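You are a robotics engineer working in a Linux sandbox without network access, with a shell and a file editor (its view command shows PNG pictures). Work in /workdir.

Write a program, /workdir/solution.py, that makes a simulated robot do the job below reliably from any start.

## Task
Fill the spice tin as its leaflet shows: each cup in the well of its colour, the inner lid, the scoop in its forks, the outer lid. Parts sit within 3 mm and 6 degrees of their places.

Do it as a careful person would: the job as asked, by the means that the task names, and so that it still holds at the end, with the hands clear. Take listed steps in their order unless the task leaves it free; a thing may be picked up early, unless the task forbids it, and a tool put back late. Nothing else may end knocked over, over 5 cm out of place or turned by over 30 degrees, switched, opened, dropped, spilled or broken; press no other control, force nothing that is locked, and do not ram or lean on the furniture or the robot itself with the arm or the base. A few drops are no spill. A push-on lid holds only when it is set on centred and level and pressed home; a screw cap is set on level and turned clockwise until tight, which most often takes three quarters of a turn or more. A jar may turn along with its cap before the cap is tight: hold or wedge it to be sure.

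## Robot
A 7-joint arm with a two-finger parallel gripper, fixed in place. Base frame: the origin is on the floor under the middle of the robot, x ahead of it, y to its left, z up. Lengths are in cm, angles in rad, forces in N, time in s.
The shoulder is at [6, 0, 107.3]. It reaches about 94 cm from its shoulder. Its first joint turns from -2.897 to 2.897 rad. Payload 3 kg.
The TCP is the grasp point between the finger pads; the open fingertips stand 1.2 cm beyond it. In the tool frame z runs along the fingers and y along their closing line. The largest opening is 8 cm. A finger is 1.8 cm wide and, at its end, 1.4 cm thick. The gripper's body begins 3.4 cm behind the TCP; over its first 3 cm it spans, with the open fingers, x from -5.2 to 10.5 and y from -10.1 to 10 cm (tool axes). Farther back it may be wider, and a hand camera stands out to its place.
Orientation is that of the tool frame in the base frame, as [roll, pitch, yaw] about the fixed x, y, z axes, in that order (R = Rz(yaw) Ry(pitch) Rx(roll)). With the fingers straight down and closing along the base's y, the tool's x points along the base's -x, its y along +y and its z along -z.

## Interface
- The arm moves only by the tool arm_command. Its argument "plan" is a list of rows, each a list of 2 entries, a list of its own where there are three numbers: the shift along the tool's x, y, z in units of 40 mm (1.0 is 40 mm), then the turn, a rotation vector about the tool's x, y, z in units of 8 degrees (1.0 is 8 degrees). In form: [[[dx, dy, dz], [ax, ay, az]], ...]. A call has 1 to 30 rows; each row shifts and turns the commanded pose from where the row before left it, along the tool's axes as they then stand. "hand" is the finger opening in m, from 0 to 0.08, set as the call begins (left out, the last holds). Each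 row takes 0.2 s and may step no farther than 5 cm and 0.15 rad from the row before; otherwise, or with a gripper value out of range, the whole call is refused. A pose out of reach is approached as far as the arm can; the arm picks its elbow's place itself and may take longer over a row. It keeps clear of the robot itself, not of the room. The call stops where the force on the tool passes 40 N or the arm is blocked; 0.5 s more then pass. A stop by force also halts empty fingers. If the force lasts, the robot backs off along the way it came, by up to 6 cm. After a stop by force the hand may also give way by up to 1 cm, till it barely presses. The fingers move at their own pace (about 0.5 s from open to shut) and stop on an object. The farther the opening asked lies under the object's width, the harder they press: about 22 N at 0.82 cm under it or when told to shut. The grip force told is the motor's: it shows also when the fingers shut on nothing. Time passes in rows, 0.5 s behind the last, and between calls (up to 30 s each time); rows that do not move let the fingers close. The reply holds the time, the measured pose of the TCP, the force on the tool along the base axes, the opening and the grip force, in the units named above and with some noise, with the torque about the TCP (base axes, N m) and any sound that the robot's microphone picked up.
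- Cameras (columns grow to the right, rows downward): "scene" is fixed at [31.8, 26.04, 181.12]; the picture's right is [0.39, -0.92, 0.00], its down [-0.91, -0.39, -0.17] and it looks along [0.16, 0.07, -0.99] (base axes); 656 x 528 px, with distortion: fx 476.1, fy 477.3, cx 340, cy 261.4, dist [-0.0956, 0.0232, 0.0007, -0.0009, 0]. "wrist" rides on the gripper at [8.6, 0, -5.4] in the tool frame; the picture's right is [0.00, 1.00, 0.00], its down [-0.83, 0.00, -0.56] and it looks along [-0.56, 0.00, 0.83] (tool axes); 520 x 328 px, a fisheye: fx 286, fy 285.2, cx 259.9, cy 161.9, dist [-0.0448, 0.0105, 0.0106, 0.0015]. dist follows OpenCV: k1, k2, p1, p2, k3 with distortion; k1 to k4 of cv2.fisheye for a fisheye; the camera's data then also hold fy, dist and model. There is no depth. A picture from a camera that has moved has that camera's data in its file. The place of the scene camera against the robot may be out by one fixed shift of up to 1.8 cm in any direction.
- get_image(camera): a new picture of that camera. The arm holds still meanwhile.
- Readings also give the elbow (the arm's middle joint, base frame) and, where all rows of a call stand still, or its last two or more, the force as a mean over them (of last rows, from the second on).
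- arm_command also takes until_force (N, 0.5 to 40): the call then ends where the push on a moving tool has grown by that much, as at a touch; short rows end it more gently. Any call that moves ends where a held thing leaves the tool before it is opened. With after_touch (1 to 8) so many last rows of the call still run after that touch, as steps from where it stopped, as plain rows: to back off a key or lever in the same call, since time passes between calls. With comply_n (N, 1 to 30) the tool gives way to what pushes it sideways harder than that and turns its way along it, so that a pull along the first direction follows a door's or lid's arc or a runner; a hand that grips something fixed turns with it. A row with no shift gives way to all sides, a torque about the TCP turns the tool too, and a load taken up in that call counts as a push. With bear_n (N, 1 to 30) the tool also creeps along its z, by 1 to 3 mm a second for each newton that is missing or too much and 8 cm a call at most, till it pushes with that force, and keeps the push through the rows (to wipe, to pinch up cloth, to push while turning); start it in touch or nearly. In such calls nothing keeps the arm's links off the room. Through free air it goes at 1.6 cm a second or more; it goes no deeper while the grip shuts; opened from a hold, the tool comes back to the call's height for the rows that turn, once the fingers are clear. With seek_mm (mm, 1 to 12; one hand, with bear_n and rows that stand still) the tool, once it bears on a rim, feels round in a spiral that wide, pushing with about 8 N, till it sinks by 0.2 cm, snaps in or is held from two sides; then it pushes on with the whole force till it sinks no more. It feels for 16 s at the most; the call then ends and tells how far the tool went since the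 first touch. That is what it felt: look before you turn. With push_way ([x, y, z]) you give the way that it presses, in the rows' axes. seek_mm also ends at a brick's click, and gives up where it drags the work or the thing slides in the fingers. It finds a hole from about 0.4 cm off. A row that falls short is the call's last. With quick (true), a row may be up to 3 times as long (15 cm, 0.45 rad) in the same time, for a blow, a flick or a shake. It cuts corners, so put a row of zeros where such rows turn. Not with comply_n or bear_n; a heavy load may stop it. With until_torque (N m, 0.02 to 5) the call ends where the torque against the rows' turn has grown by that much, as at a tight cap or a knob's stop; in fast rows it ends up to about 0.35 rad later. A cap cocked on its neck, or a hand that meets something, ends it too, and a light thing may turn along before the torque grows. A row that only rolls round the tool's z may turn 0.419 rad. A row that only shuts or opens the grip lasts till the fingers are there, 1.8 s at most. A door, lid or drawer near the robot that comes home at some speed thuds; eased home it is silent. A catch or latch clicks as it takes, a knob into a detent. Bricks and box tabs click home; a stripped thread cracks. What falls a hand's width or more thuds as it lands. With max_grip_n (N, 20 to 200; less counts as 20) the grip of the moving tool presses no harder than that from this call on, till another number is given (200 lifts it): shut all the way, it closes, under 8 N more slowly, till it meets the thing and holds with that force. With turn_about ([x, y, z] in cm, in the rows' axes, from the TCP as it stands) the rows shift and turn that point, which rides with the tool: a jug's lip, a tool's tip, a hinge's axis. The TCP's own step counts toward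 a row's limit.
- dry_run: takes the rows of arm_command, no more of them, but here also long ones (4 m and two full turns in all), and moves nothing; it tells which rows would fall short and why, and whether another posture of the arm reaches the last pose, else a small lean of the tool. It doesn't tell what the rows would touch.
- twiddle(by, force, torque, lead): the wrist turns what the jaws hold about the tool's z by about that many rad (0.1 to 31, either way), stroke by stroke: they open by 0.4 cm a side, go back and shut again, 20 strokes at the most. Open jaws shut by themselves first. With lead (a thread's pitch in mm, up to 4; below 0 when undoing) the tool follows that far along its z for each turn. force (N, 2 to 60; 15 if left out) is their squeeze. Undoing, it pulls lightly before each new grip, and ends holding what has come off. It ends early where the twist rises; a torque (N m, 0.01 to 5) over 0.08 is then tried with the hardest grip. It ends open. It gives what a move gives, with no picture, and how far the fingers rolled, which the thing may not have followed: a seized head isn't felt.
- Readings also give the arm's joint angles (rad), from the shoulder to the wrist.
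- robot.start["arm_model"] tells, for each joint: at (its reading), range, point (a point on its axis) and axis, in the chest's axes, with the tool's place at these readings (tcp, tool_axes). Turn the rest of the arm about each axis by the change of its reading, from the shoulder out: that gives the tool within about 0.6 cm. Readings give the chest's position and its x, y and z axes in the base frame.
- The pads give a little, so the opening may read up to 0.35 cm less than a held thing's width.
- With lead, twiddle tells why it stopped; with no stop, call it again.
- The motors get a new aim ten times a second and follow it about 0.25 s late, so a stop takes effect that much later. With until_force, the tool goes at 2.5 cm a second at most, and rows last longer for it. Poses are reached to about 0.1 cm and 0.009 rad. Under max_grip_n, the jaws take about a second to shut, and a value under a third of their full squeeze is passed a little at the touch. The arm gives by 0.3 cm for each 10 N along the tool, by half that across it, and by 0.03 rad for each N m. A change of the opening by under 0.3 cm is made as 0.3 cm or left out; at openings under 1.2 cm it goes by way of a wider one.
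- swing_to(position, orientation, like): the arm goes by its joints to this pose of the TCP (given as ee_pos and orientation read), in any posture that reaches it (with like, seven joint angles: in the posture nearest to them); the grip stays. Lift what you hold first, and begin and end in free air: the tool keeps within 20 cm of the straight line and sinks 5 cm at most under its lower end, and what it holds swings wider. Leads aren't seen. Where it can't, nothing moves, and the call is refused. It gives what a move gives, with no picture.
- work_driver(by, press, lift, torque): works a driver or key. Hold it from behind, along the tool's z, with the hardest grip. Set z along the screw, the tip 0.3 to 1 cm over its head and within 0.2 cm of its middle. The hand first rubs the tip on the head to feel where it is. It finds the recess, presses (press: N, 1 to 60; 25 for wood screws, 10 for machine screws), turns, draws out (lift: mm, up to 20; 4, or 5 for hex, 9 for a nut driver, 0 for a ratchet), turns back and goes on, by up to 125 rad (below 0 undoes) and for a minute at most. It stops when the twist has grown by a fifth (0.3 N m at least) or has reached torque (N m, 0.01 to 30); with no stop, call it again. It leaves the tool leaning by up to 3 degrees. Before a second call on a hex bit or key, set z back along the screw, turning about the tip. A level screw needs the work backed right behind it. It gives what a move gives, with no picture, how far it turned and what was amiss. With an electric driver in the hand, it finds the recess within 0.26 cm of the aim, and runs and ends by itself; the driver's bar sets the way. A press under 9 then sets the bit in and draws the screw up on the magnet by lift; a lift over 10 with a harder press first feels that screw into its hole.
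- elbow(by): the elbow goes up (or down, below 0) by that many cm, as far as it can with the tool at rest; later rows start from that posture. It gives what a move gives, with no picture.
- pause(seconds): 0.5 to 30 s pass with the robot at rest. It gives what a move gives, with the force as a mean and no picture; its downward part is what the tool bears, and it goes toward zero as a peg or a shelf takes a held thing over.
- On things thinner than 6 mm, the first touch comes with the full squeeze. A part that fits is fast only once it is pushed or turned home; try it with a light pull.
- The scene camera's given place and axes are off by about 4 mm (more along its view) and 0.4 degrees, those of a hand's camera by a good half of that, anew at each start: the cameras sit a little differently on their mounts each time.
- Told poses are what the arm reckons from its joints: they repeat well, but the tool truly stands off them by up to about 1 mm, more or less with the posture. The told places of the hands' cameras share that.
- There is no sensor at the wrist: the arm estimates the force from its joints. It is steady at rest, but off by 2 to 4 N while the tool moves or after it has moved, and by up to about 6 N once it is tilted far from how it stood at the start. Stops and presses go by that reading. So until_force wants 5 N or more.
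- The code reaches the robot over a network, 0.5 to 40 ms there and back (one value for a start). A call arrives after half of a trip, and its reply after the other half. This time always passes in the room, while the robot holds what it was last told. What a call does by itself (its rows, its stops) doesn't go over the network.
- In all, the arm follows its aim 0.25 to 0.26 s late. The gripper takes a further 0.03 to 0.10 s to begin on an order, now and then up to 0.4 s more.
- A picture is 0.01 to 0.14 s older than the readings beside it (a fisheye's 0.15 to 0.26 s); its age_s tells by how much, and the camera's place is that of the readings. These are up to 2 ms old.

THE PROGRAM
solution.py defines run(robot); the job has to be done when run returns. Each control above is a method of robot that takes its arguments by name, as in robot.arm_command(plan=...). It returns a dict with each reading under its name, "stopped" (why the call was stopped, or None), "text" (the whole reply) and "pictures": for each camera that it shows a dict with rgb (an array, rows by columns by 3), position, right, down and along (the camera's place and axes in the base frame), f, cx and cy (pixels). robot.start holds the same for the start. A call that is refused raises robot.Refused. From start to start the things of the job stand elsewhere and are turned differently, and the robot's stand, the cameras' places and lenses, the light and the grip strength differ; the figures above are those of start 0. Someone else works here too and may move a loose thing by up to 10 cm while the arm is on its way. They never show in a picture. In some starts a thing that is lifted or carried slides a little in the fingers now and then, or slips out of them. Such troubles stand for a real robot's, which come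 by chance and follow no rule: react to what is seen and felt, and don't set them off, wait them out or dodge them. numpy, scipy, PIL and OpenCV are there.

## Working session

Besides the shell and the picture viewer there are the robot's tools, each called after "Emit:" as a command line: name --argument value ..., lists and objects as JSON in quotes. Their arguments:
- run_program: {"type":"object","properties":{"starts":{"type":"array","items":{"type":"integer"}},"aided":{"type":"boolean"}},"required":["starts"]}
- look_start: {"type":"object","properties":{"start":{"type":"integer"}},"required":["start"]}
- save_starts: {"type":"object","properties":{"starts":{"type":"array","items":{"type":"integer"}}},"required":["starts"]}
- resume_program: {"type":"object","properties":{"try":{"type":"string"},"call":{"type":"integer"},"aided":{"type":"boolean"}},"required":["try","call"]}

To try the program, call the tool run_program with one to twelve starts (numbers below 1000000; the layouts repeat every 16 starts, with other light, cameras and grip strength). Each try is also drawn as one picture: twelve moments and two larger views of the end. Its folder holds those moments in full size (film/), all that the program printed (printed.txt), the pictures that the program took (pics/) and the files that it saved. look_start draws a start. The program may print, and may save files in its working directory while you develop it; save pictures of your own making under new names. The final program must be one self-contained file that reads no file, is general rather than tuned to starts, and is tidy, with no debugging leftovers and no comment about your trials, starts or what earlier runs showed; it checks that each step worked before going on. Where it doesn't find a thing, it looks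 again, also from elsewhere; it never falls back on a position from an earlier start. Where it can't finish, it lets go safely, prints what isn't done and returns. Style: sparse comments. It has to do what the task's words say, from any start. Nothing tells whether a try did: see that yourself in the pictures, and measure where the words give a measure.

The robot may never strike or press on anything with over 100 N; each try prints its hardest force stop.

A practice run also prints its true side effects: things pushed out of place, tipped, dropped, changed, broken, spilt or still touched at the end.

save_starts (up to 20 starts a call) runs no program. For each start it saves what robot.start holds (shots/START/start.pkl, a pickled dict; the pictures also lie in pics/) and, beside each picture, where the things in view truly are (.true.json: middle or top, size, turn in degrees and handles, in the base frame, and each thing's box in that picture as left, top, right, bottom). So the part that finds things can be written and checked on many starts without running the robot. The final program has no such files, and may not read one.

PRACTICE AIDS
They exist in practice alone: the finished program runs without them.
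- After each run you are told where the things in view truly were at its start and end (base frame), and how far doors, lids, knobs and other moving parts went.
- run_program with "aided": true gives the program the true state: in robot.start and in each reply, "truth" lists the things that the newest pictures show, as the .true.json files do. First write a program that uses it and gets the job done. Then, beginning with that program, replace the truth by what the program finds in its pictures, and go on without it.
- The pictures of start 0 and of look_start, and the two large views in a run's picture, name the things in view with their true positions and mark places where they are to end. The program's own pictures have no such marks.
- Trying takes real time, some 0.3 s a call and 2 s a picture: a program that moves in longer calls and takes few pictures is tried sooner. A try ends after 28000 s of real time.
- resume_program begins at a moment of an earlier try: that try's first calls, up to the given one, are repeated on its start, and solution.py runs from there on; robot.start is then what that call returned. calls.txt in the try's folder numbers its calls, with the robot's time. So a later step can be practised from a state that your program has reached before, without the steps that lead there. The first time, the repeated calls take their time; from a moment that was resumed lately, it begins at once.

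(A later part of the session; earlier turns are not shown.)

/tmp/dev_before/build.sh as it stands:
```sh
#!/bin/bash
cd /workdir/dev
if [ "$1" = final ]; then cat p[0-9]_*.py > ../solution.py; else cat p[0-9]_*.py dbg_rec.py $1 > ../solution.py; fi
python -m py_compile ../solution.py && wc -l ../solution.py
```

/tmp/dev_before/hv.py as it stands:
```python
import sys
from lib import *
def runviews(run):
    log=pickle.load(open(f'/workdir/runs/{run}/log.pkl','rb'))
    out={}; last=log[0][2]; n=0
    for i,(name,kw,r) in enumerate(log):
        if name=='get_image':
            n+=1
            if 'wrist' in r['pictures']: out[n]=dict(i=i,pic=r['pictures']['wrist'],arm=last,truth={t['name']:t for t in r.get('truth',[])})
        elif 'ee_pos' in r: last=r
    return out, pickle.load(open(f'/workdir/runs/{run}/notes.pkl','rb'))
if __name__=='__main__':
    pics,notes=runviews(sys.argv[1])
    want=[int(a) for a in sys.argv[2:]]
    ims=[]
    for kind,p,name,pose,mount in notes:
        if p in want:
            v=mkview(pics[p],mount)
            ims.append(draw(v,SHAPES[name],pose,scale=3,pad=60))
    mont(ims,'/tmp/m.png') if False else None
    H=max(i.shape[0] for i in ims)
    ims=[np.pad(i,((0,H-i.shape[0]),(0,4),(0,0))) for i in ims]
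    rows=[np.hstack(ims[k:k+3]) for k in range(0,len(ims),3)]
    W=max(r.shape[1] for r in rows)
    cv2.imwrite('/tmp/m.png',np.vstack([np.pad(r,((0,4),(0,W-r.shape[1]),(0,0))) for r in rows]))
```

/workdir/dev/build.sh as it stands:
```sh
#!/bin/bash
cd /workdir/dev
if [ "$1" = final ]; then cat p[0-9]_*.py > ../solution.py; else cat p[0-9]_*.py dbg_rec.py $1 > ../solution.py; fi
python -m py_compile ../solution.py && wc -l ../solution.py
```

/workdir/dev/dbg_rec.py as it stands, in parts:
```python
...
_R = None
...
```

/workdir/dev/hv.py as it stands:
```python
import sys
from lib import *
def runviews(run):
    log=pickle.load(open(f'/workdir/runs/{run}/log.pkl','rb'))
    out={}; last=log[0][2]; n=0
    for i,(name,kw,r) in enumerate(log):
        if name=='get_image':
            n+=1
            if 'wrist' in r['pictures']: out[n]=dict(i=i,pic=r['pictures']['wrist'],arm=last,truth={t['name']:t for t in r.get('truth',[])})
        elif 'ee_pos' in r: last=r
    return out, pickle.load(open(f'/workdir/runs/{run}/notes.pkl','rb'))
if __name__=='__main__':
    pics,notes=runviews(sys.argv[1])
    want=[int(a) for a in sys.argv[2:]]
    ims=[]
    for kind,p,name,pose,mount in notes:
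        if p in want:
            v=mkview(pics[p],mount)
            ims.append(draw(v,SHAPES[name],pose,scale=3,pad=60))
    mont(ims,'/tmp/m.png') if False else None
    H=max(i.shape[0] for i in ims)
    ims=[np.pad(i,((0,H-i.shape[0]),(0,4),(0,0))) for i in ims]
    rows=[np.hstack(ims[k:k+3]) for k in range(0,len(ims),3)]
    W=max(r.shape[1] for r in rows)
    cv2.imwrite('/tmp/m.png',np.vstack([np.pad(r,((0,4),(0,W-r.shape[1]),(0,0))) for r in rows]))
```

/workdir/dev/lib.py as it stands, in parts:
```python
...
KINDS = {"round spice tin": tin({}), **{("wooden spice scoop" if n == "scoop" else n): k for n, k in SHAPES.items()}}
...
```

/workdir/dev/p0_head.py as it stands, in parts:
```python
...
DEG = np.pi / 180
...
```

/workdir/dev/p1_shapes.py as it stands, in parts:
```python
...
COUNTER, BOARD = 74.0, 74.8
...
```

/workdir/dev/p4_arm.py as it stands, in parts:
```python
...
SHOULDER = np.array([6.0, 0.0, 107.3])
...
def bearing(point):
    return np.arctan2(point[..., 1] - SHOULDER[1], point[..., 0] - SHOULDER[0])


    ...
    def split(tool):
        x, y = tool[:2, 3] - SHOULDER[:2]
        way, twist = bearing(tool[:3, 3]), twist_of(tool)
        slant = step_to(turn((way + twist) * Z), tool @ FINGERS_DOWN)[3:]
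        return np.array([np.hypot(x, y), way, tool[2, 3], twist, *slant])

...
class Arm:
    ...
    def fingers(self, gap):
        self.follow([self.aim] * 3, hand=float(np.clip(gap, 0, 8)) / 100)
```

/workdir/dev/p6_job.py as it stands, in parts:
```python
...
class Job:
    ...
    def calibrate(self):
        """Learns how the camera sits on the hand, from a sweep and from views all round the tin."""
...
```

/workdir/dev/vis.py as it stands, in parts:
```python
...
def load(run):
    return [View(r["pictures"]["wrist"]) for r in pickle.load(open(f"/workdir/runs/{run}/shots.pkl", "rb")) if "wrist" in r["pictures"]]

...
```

Emit:
run_program --starts '[63,64,65,66,67,68,69,70]' --aided true

```text
start 63: the program ran to its end; ended at 826 s after 417 calls; force stops 0; side effects: none; picture: runs/041_start63/film.png
truly, at the start (base frame, cm): round spice tin middle [50.6, 20.4, 76.4], turned 11.0 degrees; turmeric cup middle [52.1, -4.0, 76.6], turned -112.0 degrees; chilli cup middle [40.4, 44.4, 76.6], turned 104.0 degrees; cardamom cup middle [33.7, -1.2, 76.6], turned 74.0 degrees; salt cup middle [32.8, 55.4, 76.3], turned -31.0 degrees; cumin cup middle [31.8, -11.3, 76.2], turned 106.0 degrees; mustard seed cup middle [33.1, 37.2, 76.3], turned -68.0 degrees; rose petal cup middle [44.7, -15.7, 76.6], turned -113.0 degrees; inner lid middle [58.9, 45.6, 76.0], turned -90.0 degrees; wooden spice scoop middle [47.4, 45.3, 75.9], turned -90.0 degrees; outer lid middle [65.9, -13.6, 77.7], turned -1.0 degrees; spice board middle [51.4, 45.6, 74.7], turned -90.0 degrees
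truly, at the end (base frame, cm): round spice tin middle [50.6, 20.3, 76.4], turned 11.0 degrees; inner lid middle [50.5, 20.4, 79.4], turned 11.0 degrees; wooden spice scoop middle [51.3, 15.8, 79.8], turned 11.0 degrees; outer lid middle [50.6, 20.4, 80.5], turned 40.0 degrees; spice board middle [51.4, 45.6, 74.7], turned -90.0 degrees; spice board middle [50.5, -10.0, 74.4], turned -90.0 degrees; spice tin leaflet middle [86.0, 21.5, 87.3], turned -85.0 degrees
Another try at the cardamom cup: a move was stopped (stopped in row 7: the held thing left the tool; the commanded pose is now the measured one).
Another try at the cardamom cup: a move was stopped (stopped in row 10: the held thing left the tool; the commanded pose is now the measured one).
Another try at the cumin cup: a move was stopped (stopped in row 6: the held thing left the tool; the commanded pose is now the measured one).
cpu 103.2 pics 116 calls 418

start 64: the program ran to its end; ended at 640 s after 324 calls; force stops 0; side effects: none; picture: runs/041_start64/film.png
truly, at the start (base frame, cm): round spice tin middle [53.0, 28.9, 76.4], turned 51.0 degrees; turmeric cup middle [55.9, 7.4, 76.6], turned 87.0 degrees; chilli cup middle [43.2, 41.5, 76.6], turned -26.0 degrees; cardamom cup middle [71.1, -7.4, 76.6], turned -116.0 degrees; salt cup middle [24.8, 52.4, 76.6], turned -107.0 degrees; cumin cup middle [59.6, 0.2, 76.3], turned 156.0 degrees; mustard seed cup middle [27.9, 42.5, 76.6], turned -57.0 degrees; rose petal cup middle [70.9, 7.3, 76.6], turned -45.0 degrees; inner lid middle [42.9, 67.6, 75.9], turned 25.0 degrees; wooden spice scoop middle [34.3, 49.5, 75.9], turned -44.0 degrees; outer lid middle [79.8, 16.2, 77.7], turned -45.0 degrees; spice board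 middle [36.9, 52.6, 74.7], turned -44.0 degrees; tiffin lid middle [16.4, 58.5, 75.4], turned 135.0 degrees
truly, at the end (base frame, cm): round spice tin middle [53.1, 28.9, 76.4], turned 51.0 degrees; inner lid middle [53.2, 28.9, 79.4], turned 51.0 degrees; wooden spice scoop middle [56.9, 25.9, 79.8], turned 51.0 degrees; outer lid middle [53.1, 28.9, 80.5], turned -25.0 degrees; spice board middle [74.6, 11.0, 74.4], turned -45.0 degrees; spice board middle [36.9, 52.6, 74.7], turned -44.0 degrees; spice tin leaflet middle [80.5, 54.4, 87.3], turned -39.0 degrees
cpu 77.1 pics 93 calls 325

start 65: the program ran to its end; ended at 624 s after 322 calls; force stops 0; side effects: none; picture: runs/041_start65/film.png
truly, at the start (base frame, cm): round spice tin middle [59.7, 49.6, 76.4], turned -45.0 degrees; turmeric cup middle [54.4, 24.7, 76.3], turned 99.0 degrees; chilli cup middle [22.6, 50.7, 76.4], turned 37.0 degrees; cardamom cup middle [65.4, 14.2, 76.6], turned 106.0 degrees; salt cup middle [20.5, 59.7, 76.6], turned -33.0 degrees; cumin cup middle [74.8, 45.1, 76.3], turned -20.0 degrees; mustard seed cup middle [38.8, 50.0, 76.6], turned -154.0 degrees; rose petal cup middle [70.9, 21.4, 76.6], turned -45.0 degrees; inner lid middle [47.3, 65.7, 76.0], turned 138.0 degrees; wooden spice scoop middle [33.8, 59.1, 75.9], turned -46.0 degrees; outer lid middle [79.8, 30.3, 77.7], turned -45.0 degrees; spice board middle [74.6, 25.1, 74.4], turned -45.0 degrees
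truly, at the end (base frame, cm): round spice tin middle [59.8, 49.6, 76.4], turned -45.0 degrees; inner lid middle [59.7, 49.7, 79.4], turned -45.0 degrees; wooden spice scoop middle [56.3, 46.5, 79.8], turned -46.0 degrees; outer lid middle [59.8, 49.7, 80.5], turned -31.0 degrees; spice tin leaflet middle [76.8, 74.0, 87.3], turned -41.0 degrees; spice board middle [74.6, 25.1, 74.4], turned -45.0 degrees; spice board middle [36.5, 62.1, 74.7], turned -46.0 degrees
cpu 68.8 pics 91 calls 323

start 66: the program ran to its end; ended at 626 s after 318 calls; force stops 0; side effects: none; picture: runs/041_start66/film.png
truly, at the start (base frame, cm): round spice tin middle [47.0, 35.3, 76.4], turned 98.0 degrees; turmeric cup middle [55.9, 18.7, 76.6], turned 128.0 degrees; chilli cup middle [20.9, 63.1, 76.6], turned 156.0 degrees; cardamom cup middle [68.0, 2.5, 76.6], turned -154.0 degrees; salt cup middle [13.9, 53.0, 76.3], turned -32.0 degrees; cumin cup middle [62.2, 12.7, 76.6], turned -45.0 degrees; mustard seed cup middle [33.1, 43.6, 76.4], turned 134.0 degrees; rose petal cup middle [67.4, 17.9, 76.6], turned -45.0 degrees; inner lid middle [35.5, 71.8, 76.0], turned 138.0 degrees; wooden spice scoop middle [28.8, 58.1, 75.9], turned -45.0 degrees; outer lid middle [76.3, 26.8, 77.7], turned -45.0 degrees; spice board middle [71.1, 21.6, 74.4], turned -45.0 degrees
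truly, at the end (base frame, cm): round spice tin middle [47.1, 35.3, 76.4], turned 98.0 degrees; inner lid middle [47.1, 35.3, 79.4], turned 98.0 degrees; wooden spice scoop middle [51.8, 36.0, 79.8], turned 98.0 degrees; outer lid middle [47.1, 35.3, 80.5], turned -24.0 degrees; spice board middle [71.1, 21.6, 74.4], turned -45.0 degrees; spice board middle [31.5, 61.2, 74.7], turned -45.0 degrees; spice tin leaflet middle [77.9, 61.4, 87.3], turned -32.0 degrees
cpu 73.4 pics 91 calls 319

start 67: the program ran to its end; ended at 669 s after 343 calls; force stops 0; side effects: none; picture: runs/041_start67/film.png
truly, at the start (base frame, cm): round spice tin middle [43.6, 48.7, 76.4], turned -134.0 degrees; turmeric cup middle [54.3, 31.4, 76.6], turned -127.0 degrees; chilli cup middle [15.0, 55.8, 76.6], turned -66.0 degrees; cardamom cup middle [55.9, 39.9, 76.3], turned 12.0 degrees; salt cup middle [19.3, 48.1, 76.6], turned -147.0 degrees; cumin cup middle [56.9, 12.0, 76.6], turned -83.0 degrees; mustard seed cup middle [27.3, 54.6, 76.6], turned -168.0 degrees; rose petal cup middle [47.8, 27.6, 76.6], turned 172.0 degrees; inner lid middle [30.3, 80.3, 76.0], turned 137.0 degrees; wooden spice scoop middle [22.0, 63.2, 75.9], turned -43.0 degrees; outer lid middle [72.9, 34.2, 77.7], turned -127.0 degrees; spice board middle [64.0, 28.6, 74.4], turned -45.0 degrees
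truly, at the end (base frame, cm): round spice tin middle [43.6, 48.7, 76.4], turned -134.0 degrees; inner lid middle [43.7, 48.7, 79.4], turned -131.0 degrees; wooden spice scoop middle [40.2, 51.8, 79.8], turned -131.0 degrees; outer lid middle [43.7, 48.8, 80.5], turned -110.0 degrees; spice board middle [64.0, 28.6, 74.4], turned -45.0 degrees; spice board middle [24.6, 66.3, 74.7], turned -43.0 degrees; spice tin leaflet middle [66.5, 73.8, 87.3], turned -43.0 degrees
cpu 84.0 pics 100 calls 344

start 68: the program ran to its end; ended at 747 s after 380 calls; force stops 0; side effects: none; picture: runs/041_start68/film.png
truly, at the start (base frame, cm): round spice tin middle [54.2, 42.3, 76.4], turned -44.0 degrees; turmeric cup middle [56.2, 20.7, 76.6], turned -21.0 degrees; chilli cup middle [29.5, 48.7, 76.6], turned -148.0 degrees; cardamom cup middle [65.4, 0.6, 76.4], turned -39.0 degrees; salt cup middle [18.4, 60.4, 76.6], turned -151.0 degrees; cumin cup middle [63.5, 11.4, 76.6], turned 143.0 degrees; mustard seed cup middle [38.2, 47.3, 76.3], turned -133.0 degrees; rose petal cup middle [53.6, 12.4, 76.3], turned -132.0 degrees; inner lid middle [37.6, 67.0, 76.0], turned -43.0 degrees; wooden spice scoop middle [30.0, 58.4, 75.9], turned -43.0 degrees; outer lid middle [79.2, 24.3, 77.7], turned 64.0 degrees; spice board middle [70.1, 21.6, 74.4], turned -47.0 degrees
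truly, at the end (base frame, cm): round spice tin middle [54.2, 42.4, 76.4], turned -44.0 degrees; inner lid middle [54.3, 42.4, 79.4], turned -44.0 degrees; wooden spice scoop middle [51.0, 39.0, 79.8], turned -44.0 degrees; outer lid middle [54.3, 42.4, 80.5], turned 95.0 degrees; spice board middle [70.1, 21.6, 74.4], turned -47.0 degrees; spice tin leaflet middle [73.0, 68.4, 87.3], turned -47.0 degrees; spice board middle [32.5, 61.5, 74.7], turned -43.0 degrees
Another try at the mustard seed cup: the mustard seed cup has moved.
Another try at the mustard seed cup: a move was stopped (stopped in row 7: the held thing left the tool; the commanded pose is now the measured one).
cpu 87.4 pics 105 calls 377

start 69: the program ran to its end; ended at 640 s after 323 calls; force stops 0; side effects: none; picture: runs/041_start69/film.png
truly, at the start (base frame, cm): round spice tin middle [52.4, 43.7, 76.4], turned 37.0 degrees; turmeric cup middle [57.0, 19.8, 76.6], turned -45.0 degrees; chilli cup middle [11.8, 52.4, 76.6], turned 97.0 degrees; cardamom cup middle [72.4, 8.2, 76.6], turned -138.0 degrees; salt cup middle [34.0, 47.4, 76.6], turned 176.0 degrees; cumin cup middle [57.6, 10.7, 76.6], turned 93.0 degrees; mustard seed cup middle [18.8, 43.1, 76.6], turned 51.0 degrees; rose petal cup middle [47.9, 14.3, 76.3], turned 4.0 degrees; inner lid middle [32.4, 70.4, 76.0], turned -137.0 degrees; wooden spice scoop middle [25.3, 54.6, 75.9], turned -45.0 degrees; outer lid middle [73.5, 25.4, 77.7], turned -45.0 degrees; spice board middle [27.9, 57.6, 74.7], turned -45.0 degrees
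truly, at the end (base frame, cm): round spice tin middle [52.5, 43.8, 76.4], turned 37.0 degrees; inner lid middle [52.5, 43.9, 79.4], turned 37.0 degrees; wooden spice scoop middle [55.3, 40.2, 79.8], turned 37.0 degrees; outer lid middle [52.5, 43.8, 80.5], turned -23.0 degrees; spice tin leaflet middle [69.6, 65.6, 87.3], turned -48.0 degrees; spice board middle [68.3, 20.2, 74.4], turned -45.0 degrees; spice board middle [27.9, 57.6, 74.7], turned -45.0 degrees
cpu 73.4 pics 93 calls 324

start 70: the program ran to its end; ended at 813 s after 389 calls; force stops 1, the hardest at 52 N; side effects: none; picture: runs/041_start70/film.png
truly, at the start (base frame, cm): round spice tin middle [49.6, 39.2, 76.4], turned 63.0 degrees; turmeric cup middle [60.2, 23.9, 76.6], turned -48.0 degrees; chilli cup middle [29.2, 56.4, 76.6], turned -43.0 degrees; cardamom cup middle [71.9, 14.5, 76.6], turned 71.0 degrees; salt cup middle [26.3, 63.1, 76.6], turned 156.0 degrees; cumin cup middle [65.3, 18.1, 76.6], turned -48.0 degrees; mustard seed cup middle [14.8, 60.2, 75.8], turned 176.0 degrees; rose petal cup middle [70.8, 22.9, 76.6], turned -48.0 degrees; inner lid middle [42.8, 71.1, 76.0], turned -43.0 degrees; wooden spice scoop middle [35.2, 62.5, 75.9], turned -43.0 degrees; outer lid middle [88.6, 32.4, 77.6], turned 133.0 degrees; tiffin lid middle [16.4, 72.7, 75.4], turned 135.0 degrees; red tiffin tin middle [5.4, 76.4, 76.3], turned -45.0 degrees
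truly, at the end (base frame, cm): inner lid middle [49.6, 39.3, 79.4], turned 64.0 degrees; wooden spice scoop middle [53.8, 37.2, 79.8], turned 64.0 degrees; outer lid middle [49.6, 39.3, 80.5], turned -16.0 degrees; spice board middle [74.7, 26.4, 74.4], turned -48.0 degrees; spice board middle [37.7, 65.6, 74.7], turned -43.0 degrees
cpu 96.9 pics 110 calls 387
```

```bash
cd /workdir/dev; python check.py 041; cd ../runs; grep -nE "SOUND|TROUBLE|swing|NONE|in place False|slid" 041_start70/debug.txt | cut -c1-260; echo; grep -nE "SOUND|TROUBLE|NONE|in place|slid|undist" 041_start67/debug.txt | cut -c1-200 | tail -8
```

```text
041_start63      cups worst xy 0.14 z 0.0 tilt 0 | inner [-0.08  0.12  0.  ] t0 y0.0 | woode [-0.17  0.15  0.  ] t0 y0.0 | outer [0.02 0.1  0.  ] t0 maxF 6
041_start64      cups worst xy 0.14 z 0.0 tilt 0 | inner [ 0.06 -0.08  0.  ] t0 y0.0 | woode [ 0.06 -0.14  0.  ] t0 y0.0 | outer [0. 0. 0.] t0 maxF 5
041_start65      cups worst xy 0.11 z 0.0 tilt 0 | inner [-0.14  0.    0.  ] t0 y0.0 | woode [-0.28  0.03  0.  ] t0 y-1.0 | outer [-0.07  0.07  0.  ] t0 maxF 3
041_start66      cups worst xy 0.15 z 0.0 tilt 0 | inner [ 0. -0.  0.] t0 y0.0 | woode [ 0.04 -0.05  0.  ] t0 y0.0 | outer [ 0. -0.  0.] t0 maxF 6
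041_start67      cups worst xy 0.14 z 0.0 tilt 0 | inner [-0.07  0.07  0.  ] t0 y3.0 | woode [0.13 0.1  0.  ] t0 y3.0 | outer [-0.14  0.    0.  ] t0 maxF 4
041_start68      cups worst xy 0.22 z 0.0 tilt 0 | inner [0.07 0.07 0.  ] t0 y0.0 | woode [0.06 0.03 0.  ] t0 y0.0 | outer [0.07 0.07 0.  ] t0 maxF 4
041_start69      cups worst xy 0.11 z 0.0 tilt 0 | inner [0.06 0.08 0.  ] t0 y0.0 | woode [0.07 0.14 0.  ] t0 y0.0 | outer [0. 0. 0.] t0 maxF 3
041_start70      cups worst xy 0.16 z 0.0 tilt 0 | inner [0.09 0.05 0.  ] t0 y1.0 | woode [0.12 0.05 0.  ] t0 y1.0 | outer [0.09 0.05 0.  ] t0 maxF 5
83:[271 p78] SOUND ['stopped in row 25: the force on the tool passed its limit at 52 N (the readings are from after the stop); the commanded pose is now the measured one']
84:[271 p78] TROUBLE in inspect a move was stopped (stopped in row 25: the force on the tool passed its limit at 52 N (the readings are from after the stop); the commanded pose is now the measured one)
85:[277 p78] TROUBLE in inspect a move fell short
86:[299 p87] inspect scoop NONE score 0.33
87:[302 p87] TROUBLE in inspect_fallen a move fell short
89:[321 p94] swing [-0.07  1.43  2.02  2.46 -1.13  1.74  0.9 ] [ 1.51 -0.42  0.04  2.58  0.02  0.98 -0.02] None [ 0.05  0.   -0.01]

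42:[137 p42]   in place True [0.04 0.06 0.13] [  -0.07   -1.2  -106.62]
52:[168 p50]   in place True [0.02 0.01 0.05] [ 0.99  0.08 73.22]
62:[197 p58]   in place True [-0.04 -0.07  0.1 ] [  0.9   -1.23 -46.98]
76:[236 p68]   in place True [0.09 0.01 0.09] [   1.59   -1.39 -166.76]
87:[282 p84]   in place True [ 0.07 -0.03  0.01] [0.18 0.48 1.98]
97:[311 p92]   in place True [-0.06  0.05 -0.01] [1.17 0.07 1.  ]
106:[340 p100]   in place True [ 0.06 -0.06  0.09] [ -0.53   0.12 133.28]
107:[340 p100] undisturbed True score 0.59/0.26 [-0.06 -0.05] 3.7
```

```bash
cd /workdir/runs; head -3 041_start70/debug.txt | cut -c1-260; sed -n 78,95p 041_start70/debug.txt | cut -c1-240; python - <<'E'
import pickle,numpy as np
np.set_printoptions(precision=2,suppress=True,linewidth=200)
L=pickle.load(open('/workdir/runs/041_start70/lite.pkl','rb'))
for i in range(266,306):
    n,k,r=L[i]
    if 'ee_pos' in r and n!='get_image': print(i,n,len(k.get('plan',[])),r['ee_pos'],np.array(r['orientation']),'F',r['ft_force'],np.array(r['joint angles']),r.get('elbow'),(r['stopped'] or '')[:50])
print(L[271][2]['text'])
E
```

```text
[15 p7] survey {'tin': 1, 'turm': 1, 'chil': 1, 'card': 2, 'salt': 2, 'cumi': 1, 'must': 2, 'rose': 1, 'inne': 1, 'scoo': 3, 'oute': 1} wrong: ['scoop']
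[21 p10] mount [ 0.05  0.05 -0.04] [-0.08 -0.07 -0.38] true [49.6, 39.2, 76.4] err [0.04 0.   0.04] tilt 0.2/0 dyaw 0.0 score 0.72
[26 p12] inspect turmeric cup true [60.2, 23.9, 76.6] err [ 0.   -0.09  0.07] tilt 2.7/0 score 0.61/0.57
[244 p72]   tin true [49.6, 39.2, 76.4] err [0.01 0.   0.05] tilt 0.2/0 dyaw 0.2 score 0.69
[248 p73]   hand tool in part [ 0.01 -0.06  2.44] rot [ -2.08  -3.7  -44.96] score 0.70 gap 1.93 true [49.7, 39.3, 81.3] err [-0.02 -0.1   0.04] tilt 0.2/0 dyaw 0.4
[250 p73]   lower height -0.03 twist 66 stretch 49.9 off [0.03 0.09] F [1.2, -0.5, 1.6]
[258 p75] inspect inner lid true [49.6, 39.3, 79.4] err [ 0.   -0.08  0.06] tilt 0.4/0 dyaw 1.2 score 0.57
[258 p75]   in place True [0.02 0.02 0.01] [-0.17 -0.38  1.01]
[271 p78] SOUND ['stopped in row 25: the force on the tool passed its limit at 52 N (the readings are from after the stop); the commanded pose is now the measured one']
[271 p78] TROUBLE in inspect a move was stopped (stopped in row 25: the force on the tool passed its limit at 52 N (the readings are from after the stop); the commanded pose is now the measured one)
[277 p78] TROUBLE in inspect a move fell short
[299 p87] inspect scoop NONE score 0.33
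[302 p87] TROUBLE in inspect_fallen a move fell short
[319 p94] survey {'scoo': 3, 'oute': 1} wrong: []
[321 p94] swing [-0.07  1.43  2.02  2.46 -1.13  1.74  0.9 ] [ 1.51 -0.42  0.04  2.58  0.02  0.98 -0.02] None [ 0.05  0.   -0.01]
[325 p96] inspect scoop true [35.2, 62.5, 75.9] err [ 0.13 -0.07  0.1 ] tilt 0.9/0 dyaw -0.0 score 0.78
[325 p96]   grasp scoop [-3.49  0.    1.  ] lean 1 twist -109 stretch 61.2
[334 p98]   hand tool in part [-3.48 -0.02  0.94] rot [ 0.02 -0.9  -0.24] score 0.64 gap 1.13 true [35.2, 62.5, 76.0] err [ 0.16 -0.06  0.04] tilt 0.7/0 dyaw -0.1
[337 p99]   hand tool in part [-3.47 -0.05  0.97] rot [-0.05 -0.51 -0.4 ] score 0.55 gap 1.13 true [56.1, 42.1, 82.5] err [ 0.02 -0.01  0.07] tilt 0.5/0 dyaw -1.0
[337 p99]   tin true [49.6, 39.2, 76.4] err [ 0.05  0.09 -0.01] tilt 0.2/0 dyaw -0.5 score 0.62
[339 p100]   hand tool in part [-3.47 -0.06  0.98] rot [-0.09 -0.4  -0.24] score 0.60 gap 1.13 true [53.7, 37.1, 81.6] err [ 0.06  0.04 -0.  ] tilt 0.4/0 dyaw -0.3
266 arm_command 9 [-33.55, 24.1, 99.16] [-3.14 -0.25 -0.54] F [-2.1, 1.2, -0.7] [ 1.19  1.28  1.77  2.16 -1.04  1.75  0.8 ] [9.5, 30.69, 117.91] 
268 arm_command 7 [-32.09, 23.21, 100.6] [-3.14 -0.18 -0.55] F [-0.9, 0.9, 0.1] [ 1.26  1.71  1.96  2.22 -1.28  2.07  0.95] [8.5, 32.5, 106.19] 
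269 arm_command 30 [-0.24, 45.2, 98.06] [-3.14 -0.17 -1.53] F [-0.2, 1.0, -0.9] [ 0.27  1.45  1.81  2.25 -1.19  1.78  0.95] [33.89, 16.01, 113.19] 
270 arm_command 30 [52.37, -10.58, 92.53] [ 3.14 -0.14  2.6 ] F [1.5, 1.5, 0.8] [-1.67  1.43  1.67  2.25 -1.26  1.62  1.13] [11.21, -31.8, 112.6] 
271 arm_command 30 [-1.71, -47.91, 88.5] [-3.12 -0.12  0.87] F [3.3, 1.8, 1.9] [-1.87  0.17  0.13  2.37  0.03  0.71  0.51] [2.98, -13.18, 137.01] stopped in row 25: the force on the tool passed it
272 arm_command 7 [-1.66, -47.95, 90.9] [-3.13 -0.12  0.89] F [0.5, -0.2, 0.0] [-1.87  0.12  0.13  2.36  0.04  0.77  0.48] [3.5, -11.71, 137.69] 
273 arm_command 4 [-1.66, -47.95, 90.88] [-3.13 -0.12  0.89] F [0.5, -0.2, 0.1] [-1.87  0.12  0.13  2.36  0.04  0.77  0.48] [3.5, -11.8, 137.68] 
274 arm_command 3 [-1.66, -47.95, 90.89] [-3.13 -0.12  0.89] F [0.5, -0.3, 0.1] [-1.87  0.12  0.13  2.36  0.04  0.77  0.48] [3.5, -11.8, 137.68] 
275 arm_command 30 [41.12, -41.44, 89.29] [-3.13 -0.12  1.72] F [-1.1, -1.1, 2.5] [-1.37  0.33  0.49  2.16 -0.14  0.8   0.63] [13.29, -15.91, 134.91] 
276 arm_command 30 [58.89, 36.83, 86.59] [-3.14 -0.1  -3.13] F [1.4, 0.2, -0.3] [-0.1   0.79  0.81  1.73 -0.59  1.    0.94] [32.92, 3.39, 125.51] 
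277 arm_command 25 [36.26, 61.01, 85.58] [-3.14 -0.1  -2.65] F [1.8, -1.6, 0.7] [ 0.43  0.95  0.87  1.55 -0.71  1.09  0.99] [29.6, 17.7, 121.3] 
278 arm_command 7 [36.22, 60.99, 88.07] [-3.14 -0.1  -2.65] F [1.3, 0.6, 0.3] [ 0.41  0.91  0.89  1.55 -0.69  1.12  0.98] [29.21, 17.21, 122.62] 
279 arm_command 4 [36.23, 61.01, 88.99] [-3.14 -0.1  -2.65] F [1.1, 1.1, -0.3] [ 0.41  0.9   0.9   1.55 -0.68  1.13  0.97] [28.99, 17.1, 123.0] 
280 arm_command 3 [36.23, 61.0, 88.99] [-3.14 -0.1  -2.65] F [0.9, 1.2, -0.4] [ 0.41  0.9   0.9   1.55 -0.68  1.13  0.97] [28.99, 17.1, 123.0] 
281 arm_command 30 [81.67, 14.93, 85.19] [ 3.14 -0.11  2.73] F [0.7, 0.4, 1.3] [-0.11  1.18  0.61  0.88 -0.52  1.3   0.76] [38.1, 1.11, 113.11] 
282 arm_command 4 [81.78, 14.78, 85.19] [ 3.14 -0.11  2.72] F [0.5, 0.9, 1.3] [-0.11  1.18  0.61  0.87 -0.52  1.3   0.77] [38.1, 1.09, 112.98] 
284 arm_command 17 [81.66, 14.71, 85.24] [ 3.14 -0.1  -2.33] F [1.4, -0.1, -0.6] [-0.13  1.2   0.71  0.88 -0.73  1.35 -0.37] [38.2, 1.3, 112.8] 
286 arm_command 10 [76.98, 13.78, 99.13] [ 3.14 -0.21 -2.95] F [2.0, -0.8, 2.2] [-0.2   0.94  0.74  0.98 -0.54  1.6   0.21] [35.71, -0.2, 121.02] 
288 arm_command 12 [70.08, 1.76, 85.07] [-3.14 -0.1   2.56] F [0.5, 0.3, 1.7] [-0.55  0.72  0.64  1.76 -0.46  0.91  0.87] [30.67, -9.3, 126.6] 
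290 arm_command 17 [70.09, 1.77, 85.08] [ 3.14 -0.1  -2.5 ] F [-1.1, 0.7, 2.4] [-0.63  0.79  0.78  1.74 -0.71  1.01 -0.18] [31.01, -10.89, 125.3] 
292 arm_command 10 [66.15, 1.69, 99.12] [ 3.14 -0.24 -3.11] F [-0.1, -0.2, -0.5] [-0.7   0.54  0.86  1.71 -0.38  1.34  0.25] [25.91, -8.51, 131.69] 
294 arm_command 25 [73.73, 43.77, 84.89] [-3.14  0.1   3.09] F [1.1, -0.6, 1.2] [ 0.3   1.2   0.6   0.87 -0.68  1.14  0.86] [35.1, 13.89, 112.29] 
296 arm_command 17 [74.84, 42.02, 84.94] [-3.14  0.1  -1.97] F [0.8, -0.2, 3.1] [ 0.17  1.26  0.79  0.87 -0.76  1.15 -0.41] [36.4, 11.21, 111.4] 
298 arm_command 10 [69.5, 39.98, 98.38] [-3.14 -0.1  -2.58] F [0.2, -0.3, 0.6] [ 0.16  1.    0.8   0.95 -0.63  1.51  0.23] [34.3, 10.71, 119.58] 
300 arm_command 30 [17.55, 64.25, 97.59] [-3.14 -0.01 -2.32] F [0.5, -0.9, 1.3] [ 0.54  0.69  1.04  1.71 -0.64  1.14  0.95] [22.4, 18.19, 129.01] 
301 arm_command 30 [-36.21, 30.65, 96.45] [-3.14  0.11 -1.96] F [-0.3, 0.6, -0.5] [ 1.11  0.9   1.59  2.21 -1.09  1.25  2.07] [9.49, 25.71, 127.21] 
302 arm_command 16 [-36.2, 30.68, 96.44] [-3.14  0.11 -1.96] F [-0.5, 0.6, -0.6] [ 1.11  0.9   1.59  2.21 -1.09  1.25  2.07] [9.49, 25.71, 127.21] 
303 arm_command 7 [-36.18, 30.67, 98.91] [-3.14  0.11 -1.96] F [1.5, -0.2, 0.9] [ 1.09  0.94  1.66  2.19 -1.09  1.33  2.07] [10.2, 26.0, 126.59] 
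304 arm_command 4 [-36.19, 30.66, 98.9] [-3.14  0.11 -1.96] F [1.5, -0.3, 1.0] [ 1.09  0.94  1.66  2.19 -1.09  1.33  2.07] [10.2, 26.0, 126.59] 
305 arm_command 3 [-36.19, 30.66, 98.9] [-3.14  0.11 -1.96] F [1.4, -0.3, 0.9] [ 1.09  0.94  1.66  2.19 -1.09  1.33  2.07] [10.2, 26.0, 126.59] 
time_s: 552.2
ee_pos: [-1.71, -47.91, 88.5]
orientation: [-3.121, -0.115, 0.871]
ft_force: [3.3, 1.8, 1.9]
ft_torque: [0.01, 0.33, 0.25]
finger_gap: 7.39
finger_force: 0.2
joint angles: [-1.868, 0.173, 0.127, 2.368, 0.028, 0.712, 0.506]
elbow: [2.98, -13.18, 137.01]
joints allow a turn about the tool's z of: [1.571, -4.189]
chest position: [0.01, 0.01, 107.31]
chest axes: [[1.0, -0.0001, -0.0001], [0.0001, 1.0, -0.0001], [0.0001, 0.0001, 1.0]]
stops so far: 1, the hardest at 52 N
stopped in row 25: the force on the tool passed its limit at 52 N (the readings are from after the stop); the commanded pose is now the measured one
```

View /workdir/runs/041_start70/film.png

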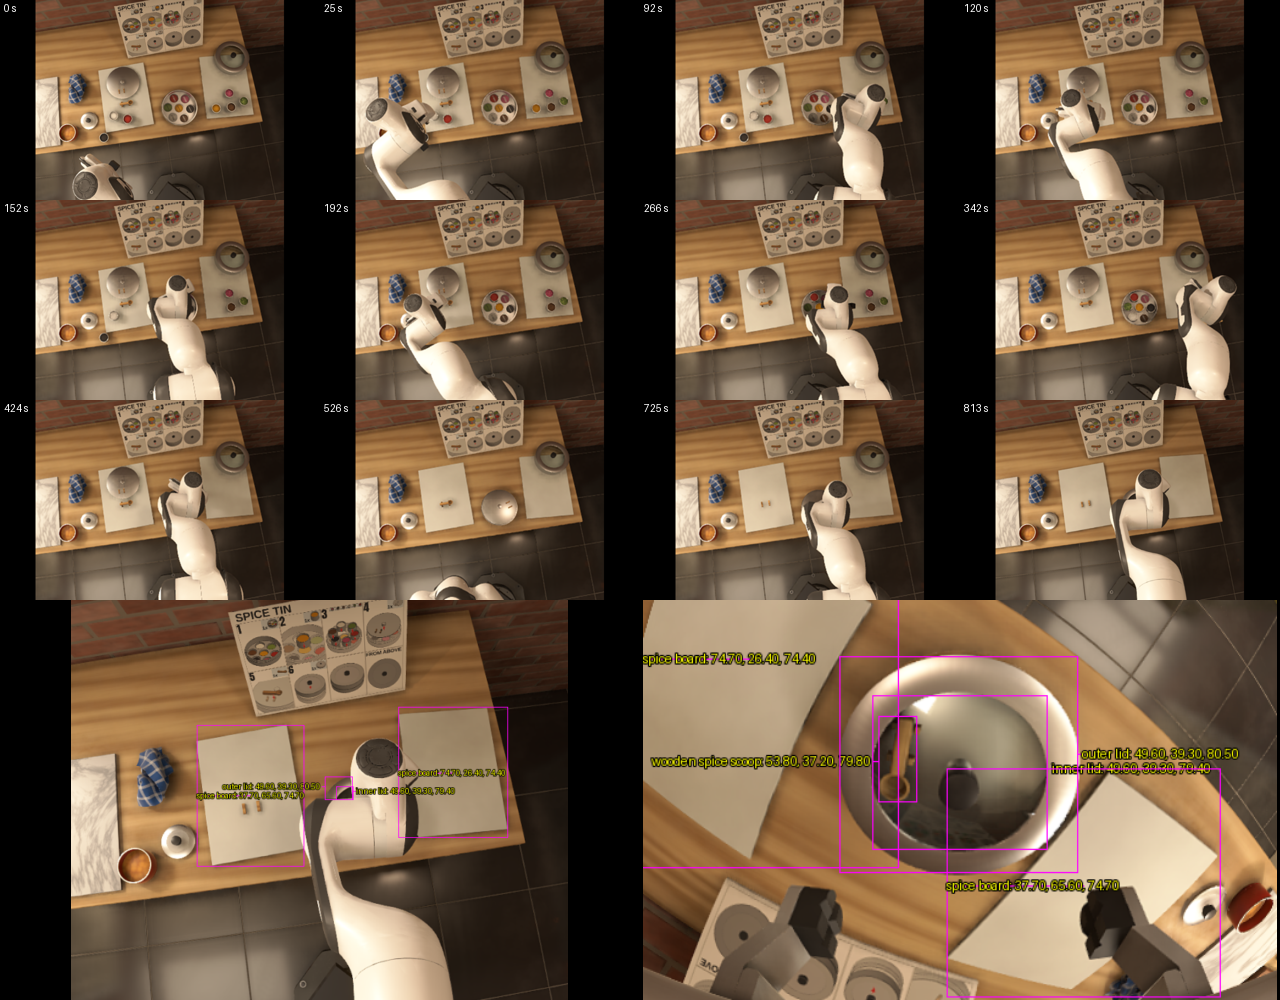

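```bash
cd /workdir/dev; cat > surveyonly.py <<'E'


def _work(self):
    self.arm.fingers(8)
    self.calibrate()
    _R.notes.append(("mount", 0, "", np.eye(4), self.mount))
Job.work = _work
Job.recover = lambda self: None
E
cat data.py; ls ../runs | wc -l; for f in ../runs/*/log.pkl; do echo -n "$(dirname $f | xargs basename) "; done; ls ../shots | tr '\n' ' '; cat ../shots/15/pics/*scene.true.json | head -c 2500
```

```text
import pickle, glob, numpy as np, cv2
np.set_printoptions(precision=2, suppress=True, linewidth=200)
RUNS = sorted(glob.glob("/workdir/runs/00[67]_start*"), key=lambda r: int(r.split("start")[1]) % 16)
def load(run):
    log = pickle.load(open(run + "/log.pkl", "rb"))
    out = []; last = log[0][2]
    for name, kw, r in log:
        if name == "get_image":
            out.append(dict(tag=r.get("tag"), pic=r["pictures"]["wrist"], truth={t["name"]: t for t in r.get("truth", [])}, arm=last))
        elif "ee_pos" in r: last = r
    return log[0][2], out
162
006_start10 006_start15 006_start4 006_start6 007_start16 007_start17 007_start18 007_start19 007_start21 007_start23 007_start24 007_start25 007_start27 007_start28 007_start29 007_start30 008_start0 021_start14 023_start35 023_start36 023_start38 023_start40 024_start44 026_start38 026_start42 026_start44 027_start44 028_start38 030_start33 030_start36 030_start37 033_start32 033_start34 033_start35 033_start37 039_start33 039_start39 039_start41 039_start42 040_start38 040_start39 040_start40 040_start41 041_start63 041_start64 041_start65 041_start66 041_start67 041_start68 041_start69 041_start70 0 1 10 11 12 13 14 15 2 3 4 5 6 7 8 9 {"time_s": 0.0, "things": [{"name": "round spice tin", "centre": [50.6, 20.4, 76.4], "size": [18.4, 18.4, 4.8], "yaw": 11.0, "tilt": 0, "foot_top_z": [74.0, 78.8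], "box": [316, 227, 371, 285]}, {"name": "turmeric cup", "centre": [52.1, -4.0, 76.6], "size": [4.6, 4.6, 3.6], "yaw": -112.0, "tilt": 0, "foot_top_z": [74.8, 78.4], "box": [428, 243, 450, 266]}, {"name": "chilli cup", "centre": [40.4, 44.4, 76.6], "size": [4.6, 4.6, 3.6], "yaw": 104.0, "tilt": 0, "foot_top_z": [74.8, 78.4], "box": [205, 260, 229, 283]}, {"name": "cardamom cup", "centre": [33.7, -1.2, 76.6], "size": [4.6, 4.6, 3.6], "yaw": 74.0, "tilt": 0, "foot_top_z": [74.8, 78.4], "box": [404, 322, 427, 345]}, {"name": "salt cup", "centre": [32.8, 55.4, 76.3], "size": [4.6, 4.6, 3.6], "yaw": -31.0, "tilt": 15, "foot_top_z": [73.7, 78.8], "box": [151, 287, 175, 308]}, {"name": "cumin cup", "centre": [31.8, -11.3, 76.2], "size": [4.6, 4.6, 3.6], "yaw": 106.0, "tilt": 14, "foot_top_z": [73.8, 78.7], "box": [448, 338, 472, 361]}, {"name": "mustard seed cup", "centre": [33.1, 37.2, 76.3], "size": [4.6, 4.6, 3.6], "yaw": -68.0, "tilt": 16, "foot_top_z": [73.7, 78.9], "box": [231, 298, 255, 321]}, {"name": "rose petal cup", "centre": [44.7, -15.7, 76.6], "size": [4.6, 4.6, 3.6], "yaw": -113.0, "tilt": 0, "foot_top_z": [74.8, 78.4], "box": [475, 283, 499, 306]}, {"name": "inner lid", "centre": [58.9, 45.6, 76.0], "size": [17.5, 17.5, 2.4], "yaw": -90.0, "tilt": 0, "foot_top_z": [74.8, 77.2], "box": [192, 159, 267, 231]}, {"name": "wooden spice scoop", "centre": [47.4, 45.3, 75.9], "size": [7.0, 2.4, 1.1], "yaw": -90.0, "tilt": 0, "foot_top_z": [75.4, 76.5], "box": [204, 237, 235, 248]}, {"name": "outer lid", "centre": [65.9, -13.6, 77.7], "size": [18.4, 18.4, 5.8], "yaw": -1.0, "tilt": 0, "foot_top_z": [74.8, 80.6], "box": [447, 162, 530, 244]}, {"name": "spice board", "centre": [51.4, 45.6, 74.7], "size": [25.0, 34.0, 1.4], "yaw": -90.0, "tilt": 0, "foot_top_z": [74.0, 75.4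], "box": [156, 150, 278, 308]}]}
```

```bash
cd /workdir/dev; cat > t70.py <<'E'
import os; os.environ['OMP_NUM_THREADS']='1'; os.environ['OPENBLAS_NUM_THREADS']='1'
from hv import *
import re
from multiprocessing import Pool
def grab(run):
    pics,notes=runviews(run)
    if not notes: return
    T={}
    for n in range(10,0,-1): T.update(pics[n]['truth'])
    log0=pickle.load(open(f'/workdir/runs/{run}/log.pkl','rb'))[0][2]
    T.update({t['name']:t for t in log0.get('truth',[])})
    sc=log0['pictures']['scene']
    pickle.dump(dict(run=run,shots=[{k:v for k,v in pics[n].items() if k!='truth'} for n in range(1,11)],T=T,mount=notes[0][4],scene={k:v for k,v in sc.items() if k!='rgb'}),open(f'sv/{run}.pkl','wb'))
os.makedirs('sv',exist_ok=True)
seen={f.split('start')[1][:-4] for f in os.listdir('sv')}
for f in sorted(glob.glob('/workdir/runs/*/log.pkl'))[::-1]:
    run=f.split('/')[-2]; s=run.split('start')[1]
    if s in seen or run<'023': continue
    seen.add(s); grab(run)
for f in sorted(glob.glob('sv/*.pkl'),key=lambda f:int(f.split('start')[1][:-4])%16):
    c=pickle.load(open(f,'rb')); T=c['T']; sc=c['scene']
    aimed=sc['position']+sc['along']*(BOARD-sc['position'][2])/sc['along'][2]
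    P=np.array([T[k]['centre'] for k in KINDS]); l=T.get('spice tin leaflet')
    print(c['run'],'aim',aimed[:2].round(),'bear',round(bearing(aimed)/DEG),'parts bearing',(np.array([bearing(P).min(),bearing(P).max()])-bearing(aimed))/DEG//1,'rad',np.linalg.norm(P[:,:2]-SHOULDER[:2],axis=1).min().round(),np.linalg.norm(P[:,:2]-SHOULDER[:2],axis=1).max().round(),'from aim',np.linalg.norm(P[:,:2]-aimed[:2],axis=1).max().round(),'from tin',np.linalg.norm(P[:,:2]-P[0,:2],axis=1).max().round(),'leaf',l and (np.linalg.norm(l['centre'][:2]-SHOULDER[:2]).round(),l['size'],l['tilt']))
E
python t70.py
```

```text
041_start64 aim [58. 35.] bear 34 parts bearing [-41.  36.] rad 48.0 77.0 from aim 45.0 from tin 41.0 leaf (np.float64(92.0), [42.0, 19.3, 26.5], 0)
033_start32 aim [51. 36.] bear 38 parts bearing [-45.  32.] rad 48.0 77.0 from aim 47.0 from tin 41.0 leaf (np.float64(92.0), [42.0, 19.3, 26.5], 0)
041_start65 aim [48. 40.] bear 43 parts bearing [-31.  32.] rad 53.0 82.0 from aim 34.0 from tin 40.0 leaf (np.float64(102.0), [42.0, 19.3, 26.5], 0)
039_start33 aim [55. 45.] bear 43 parts bearing [-30.  33.] rad 53.0 82.0 from aim 37.0 from tin 40.0 leaf (np.float64(102.0), [42.0, 19.3, 26.5], 0)
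041_start66 aim [54. 45.] bear 43 parts bearing [-41.  38.] rad 51.0 78.0 from aim 45.0 from tin 39.0 leaf (np.float64(95.0), [42.0, 19.3, 26.5], 0)
033_start34 aim [47. 42.] bear 46 parts bearing [-44.  35.] rad 51.0 78.0 from aim 45.0 from tin 39.0 leaf (np.float64(95.0), [42.0, 19.3, 26.5], 0)
033_start35 aim [38. 50.] bear 57 parts bearing [-45.  23.] rad 50.0 84.0 from aim 42.0 from tin 39.0 leaf (np.float64(95.0), [42.0, 19.3, 26.5], 0)
041_start67 aim [37. 49.] bear 58 parts bearing [-45.  23.] rad 50.0 84.0 from aim 42.0 from tin 39.0 leaf (np.float64(95.0), [42.0, 19.3, 26.5], 0)
030_start36 aim [51. 37.] bear 39 parts bearing [-39.  39.] rad 49.0 77.0 from aim 41.0 from tin 43.0 leaf (np.float64(96.0), [42.0, 19.3, 26.5], 0)
041_start68 aim [55. 44.] bear 42 parts bearing [-42.  36.] rad 49.0 77.0 from aim 45.0 from tin 43.0 leaf (np.float64(96.0), [42.0, 19.3, 26.5], 0)
033_start37 aim [41. 47.] bear 53 parts bearing [-47.  30.] rad 44.0 75.0 from aim 50.0 from tin 42.0 leaf (np.float64(91.0), [42.0, 19.3, 26.5], 0)
041_start69 aim [36. 42.] bear 54 parts bearing [-48.  29.] rad 44.0 75.0 from aim 49.0 from tin 42.0 leaf (np.float64(91.0), [42.0, 19.3, 26.5], 0)
041_start70 aim [49. 47.] bear 47 parts bearing [-35.  34.] rad 59.0 89.0 from aim 42.0 from tin 41.0 leaf (np.float64(100.0), [42.0, 19.3, 26.5], 0)
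040_start38 aim [46. 47.] bear 49 parts bearing [-37.  32.] rad 59.0 89.0 from aim 45.0 from tin 41.0 leaf (np.float64(100.0), [42.0, 19.3, 26.5], 0)
040_start39 aim [39. 50.] bear 56 parts bearing [-35.  27.] rad 47.0 77.0 from aim 42.0 from tin 39.0 leaf (np.float64(94.0), [42.0, 19.3, 26.5], 0)
040_start40 aim [45. 39.] bear 45 parts bearing [-50.  38.] rad 44.0 77.0 from aim 50.0 from tin 41.0 leaf (np.float64(89.0), [42.0, 19.3, 26.5], 0)
040_start41 aim [51. 34.] bear 37 parts bearing [-33.  34.] rad 44.0 85.0 from aim 39.0 from tin 37.0 leaf (np.float64(95.0), [42.0, 19.3, 26.5], 0)
039_start42 aim [44. 43.] bear 49 parts bearing [-29.  31.] rad 46.0 82.0 from aim 39.0 from tin 36.0 leaf (np.float64(95.0), [42.0, 19.3, 26.5], 0)
027_start44 aim [57. 35.] bear 35 parts bearing [-37.  31.] rad 48.0 85.0 from aim 43.0 from tin 45.0 leaf (np.float64(102.0), [42.0, 19.3, 26.5], 0)
041_start63 aim [43. 20.] bear 28 parts bearing [-52.  36.] rad 28.0 70.0 from aim 40.0 from tin 39.0 leaf (np.float64(83.0), [42.0, 19.3, 26.5], 0)
```

```bash
cd /workdir/dev; ./build.sh surveyonly.py
```

```text
1408 ../solution.py
```

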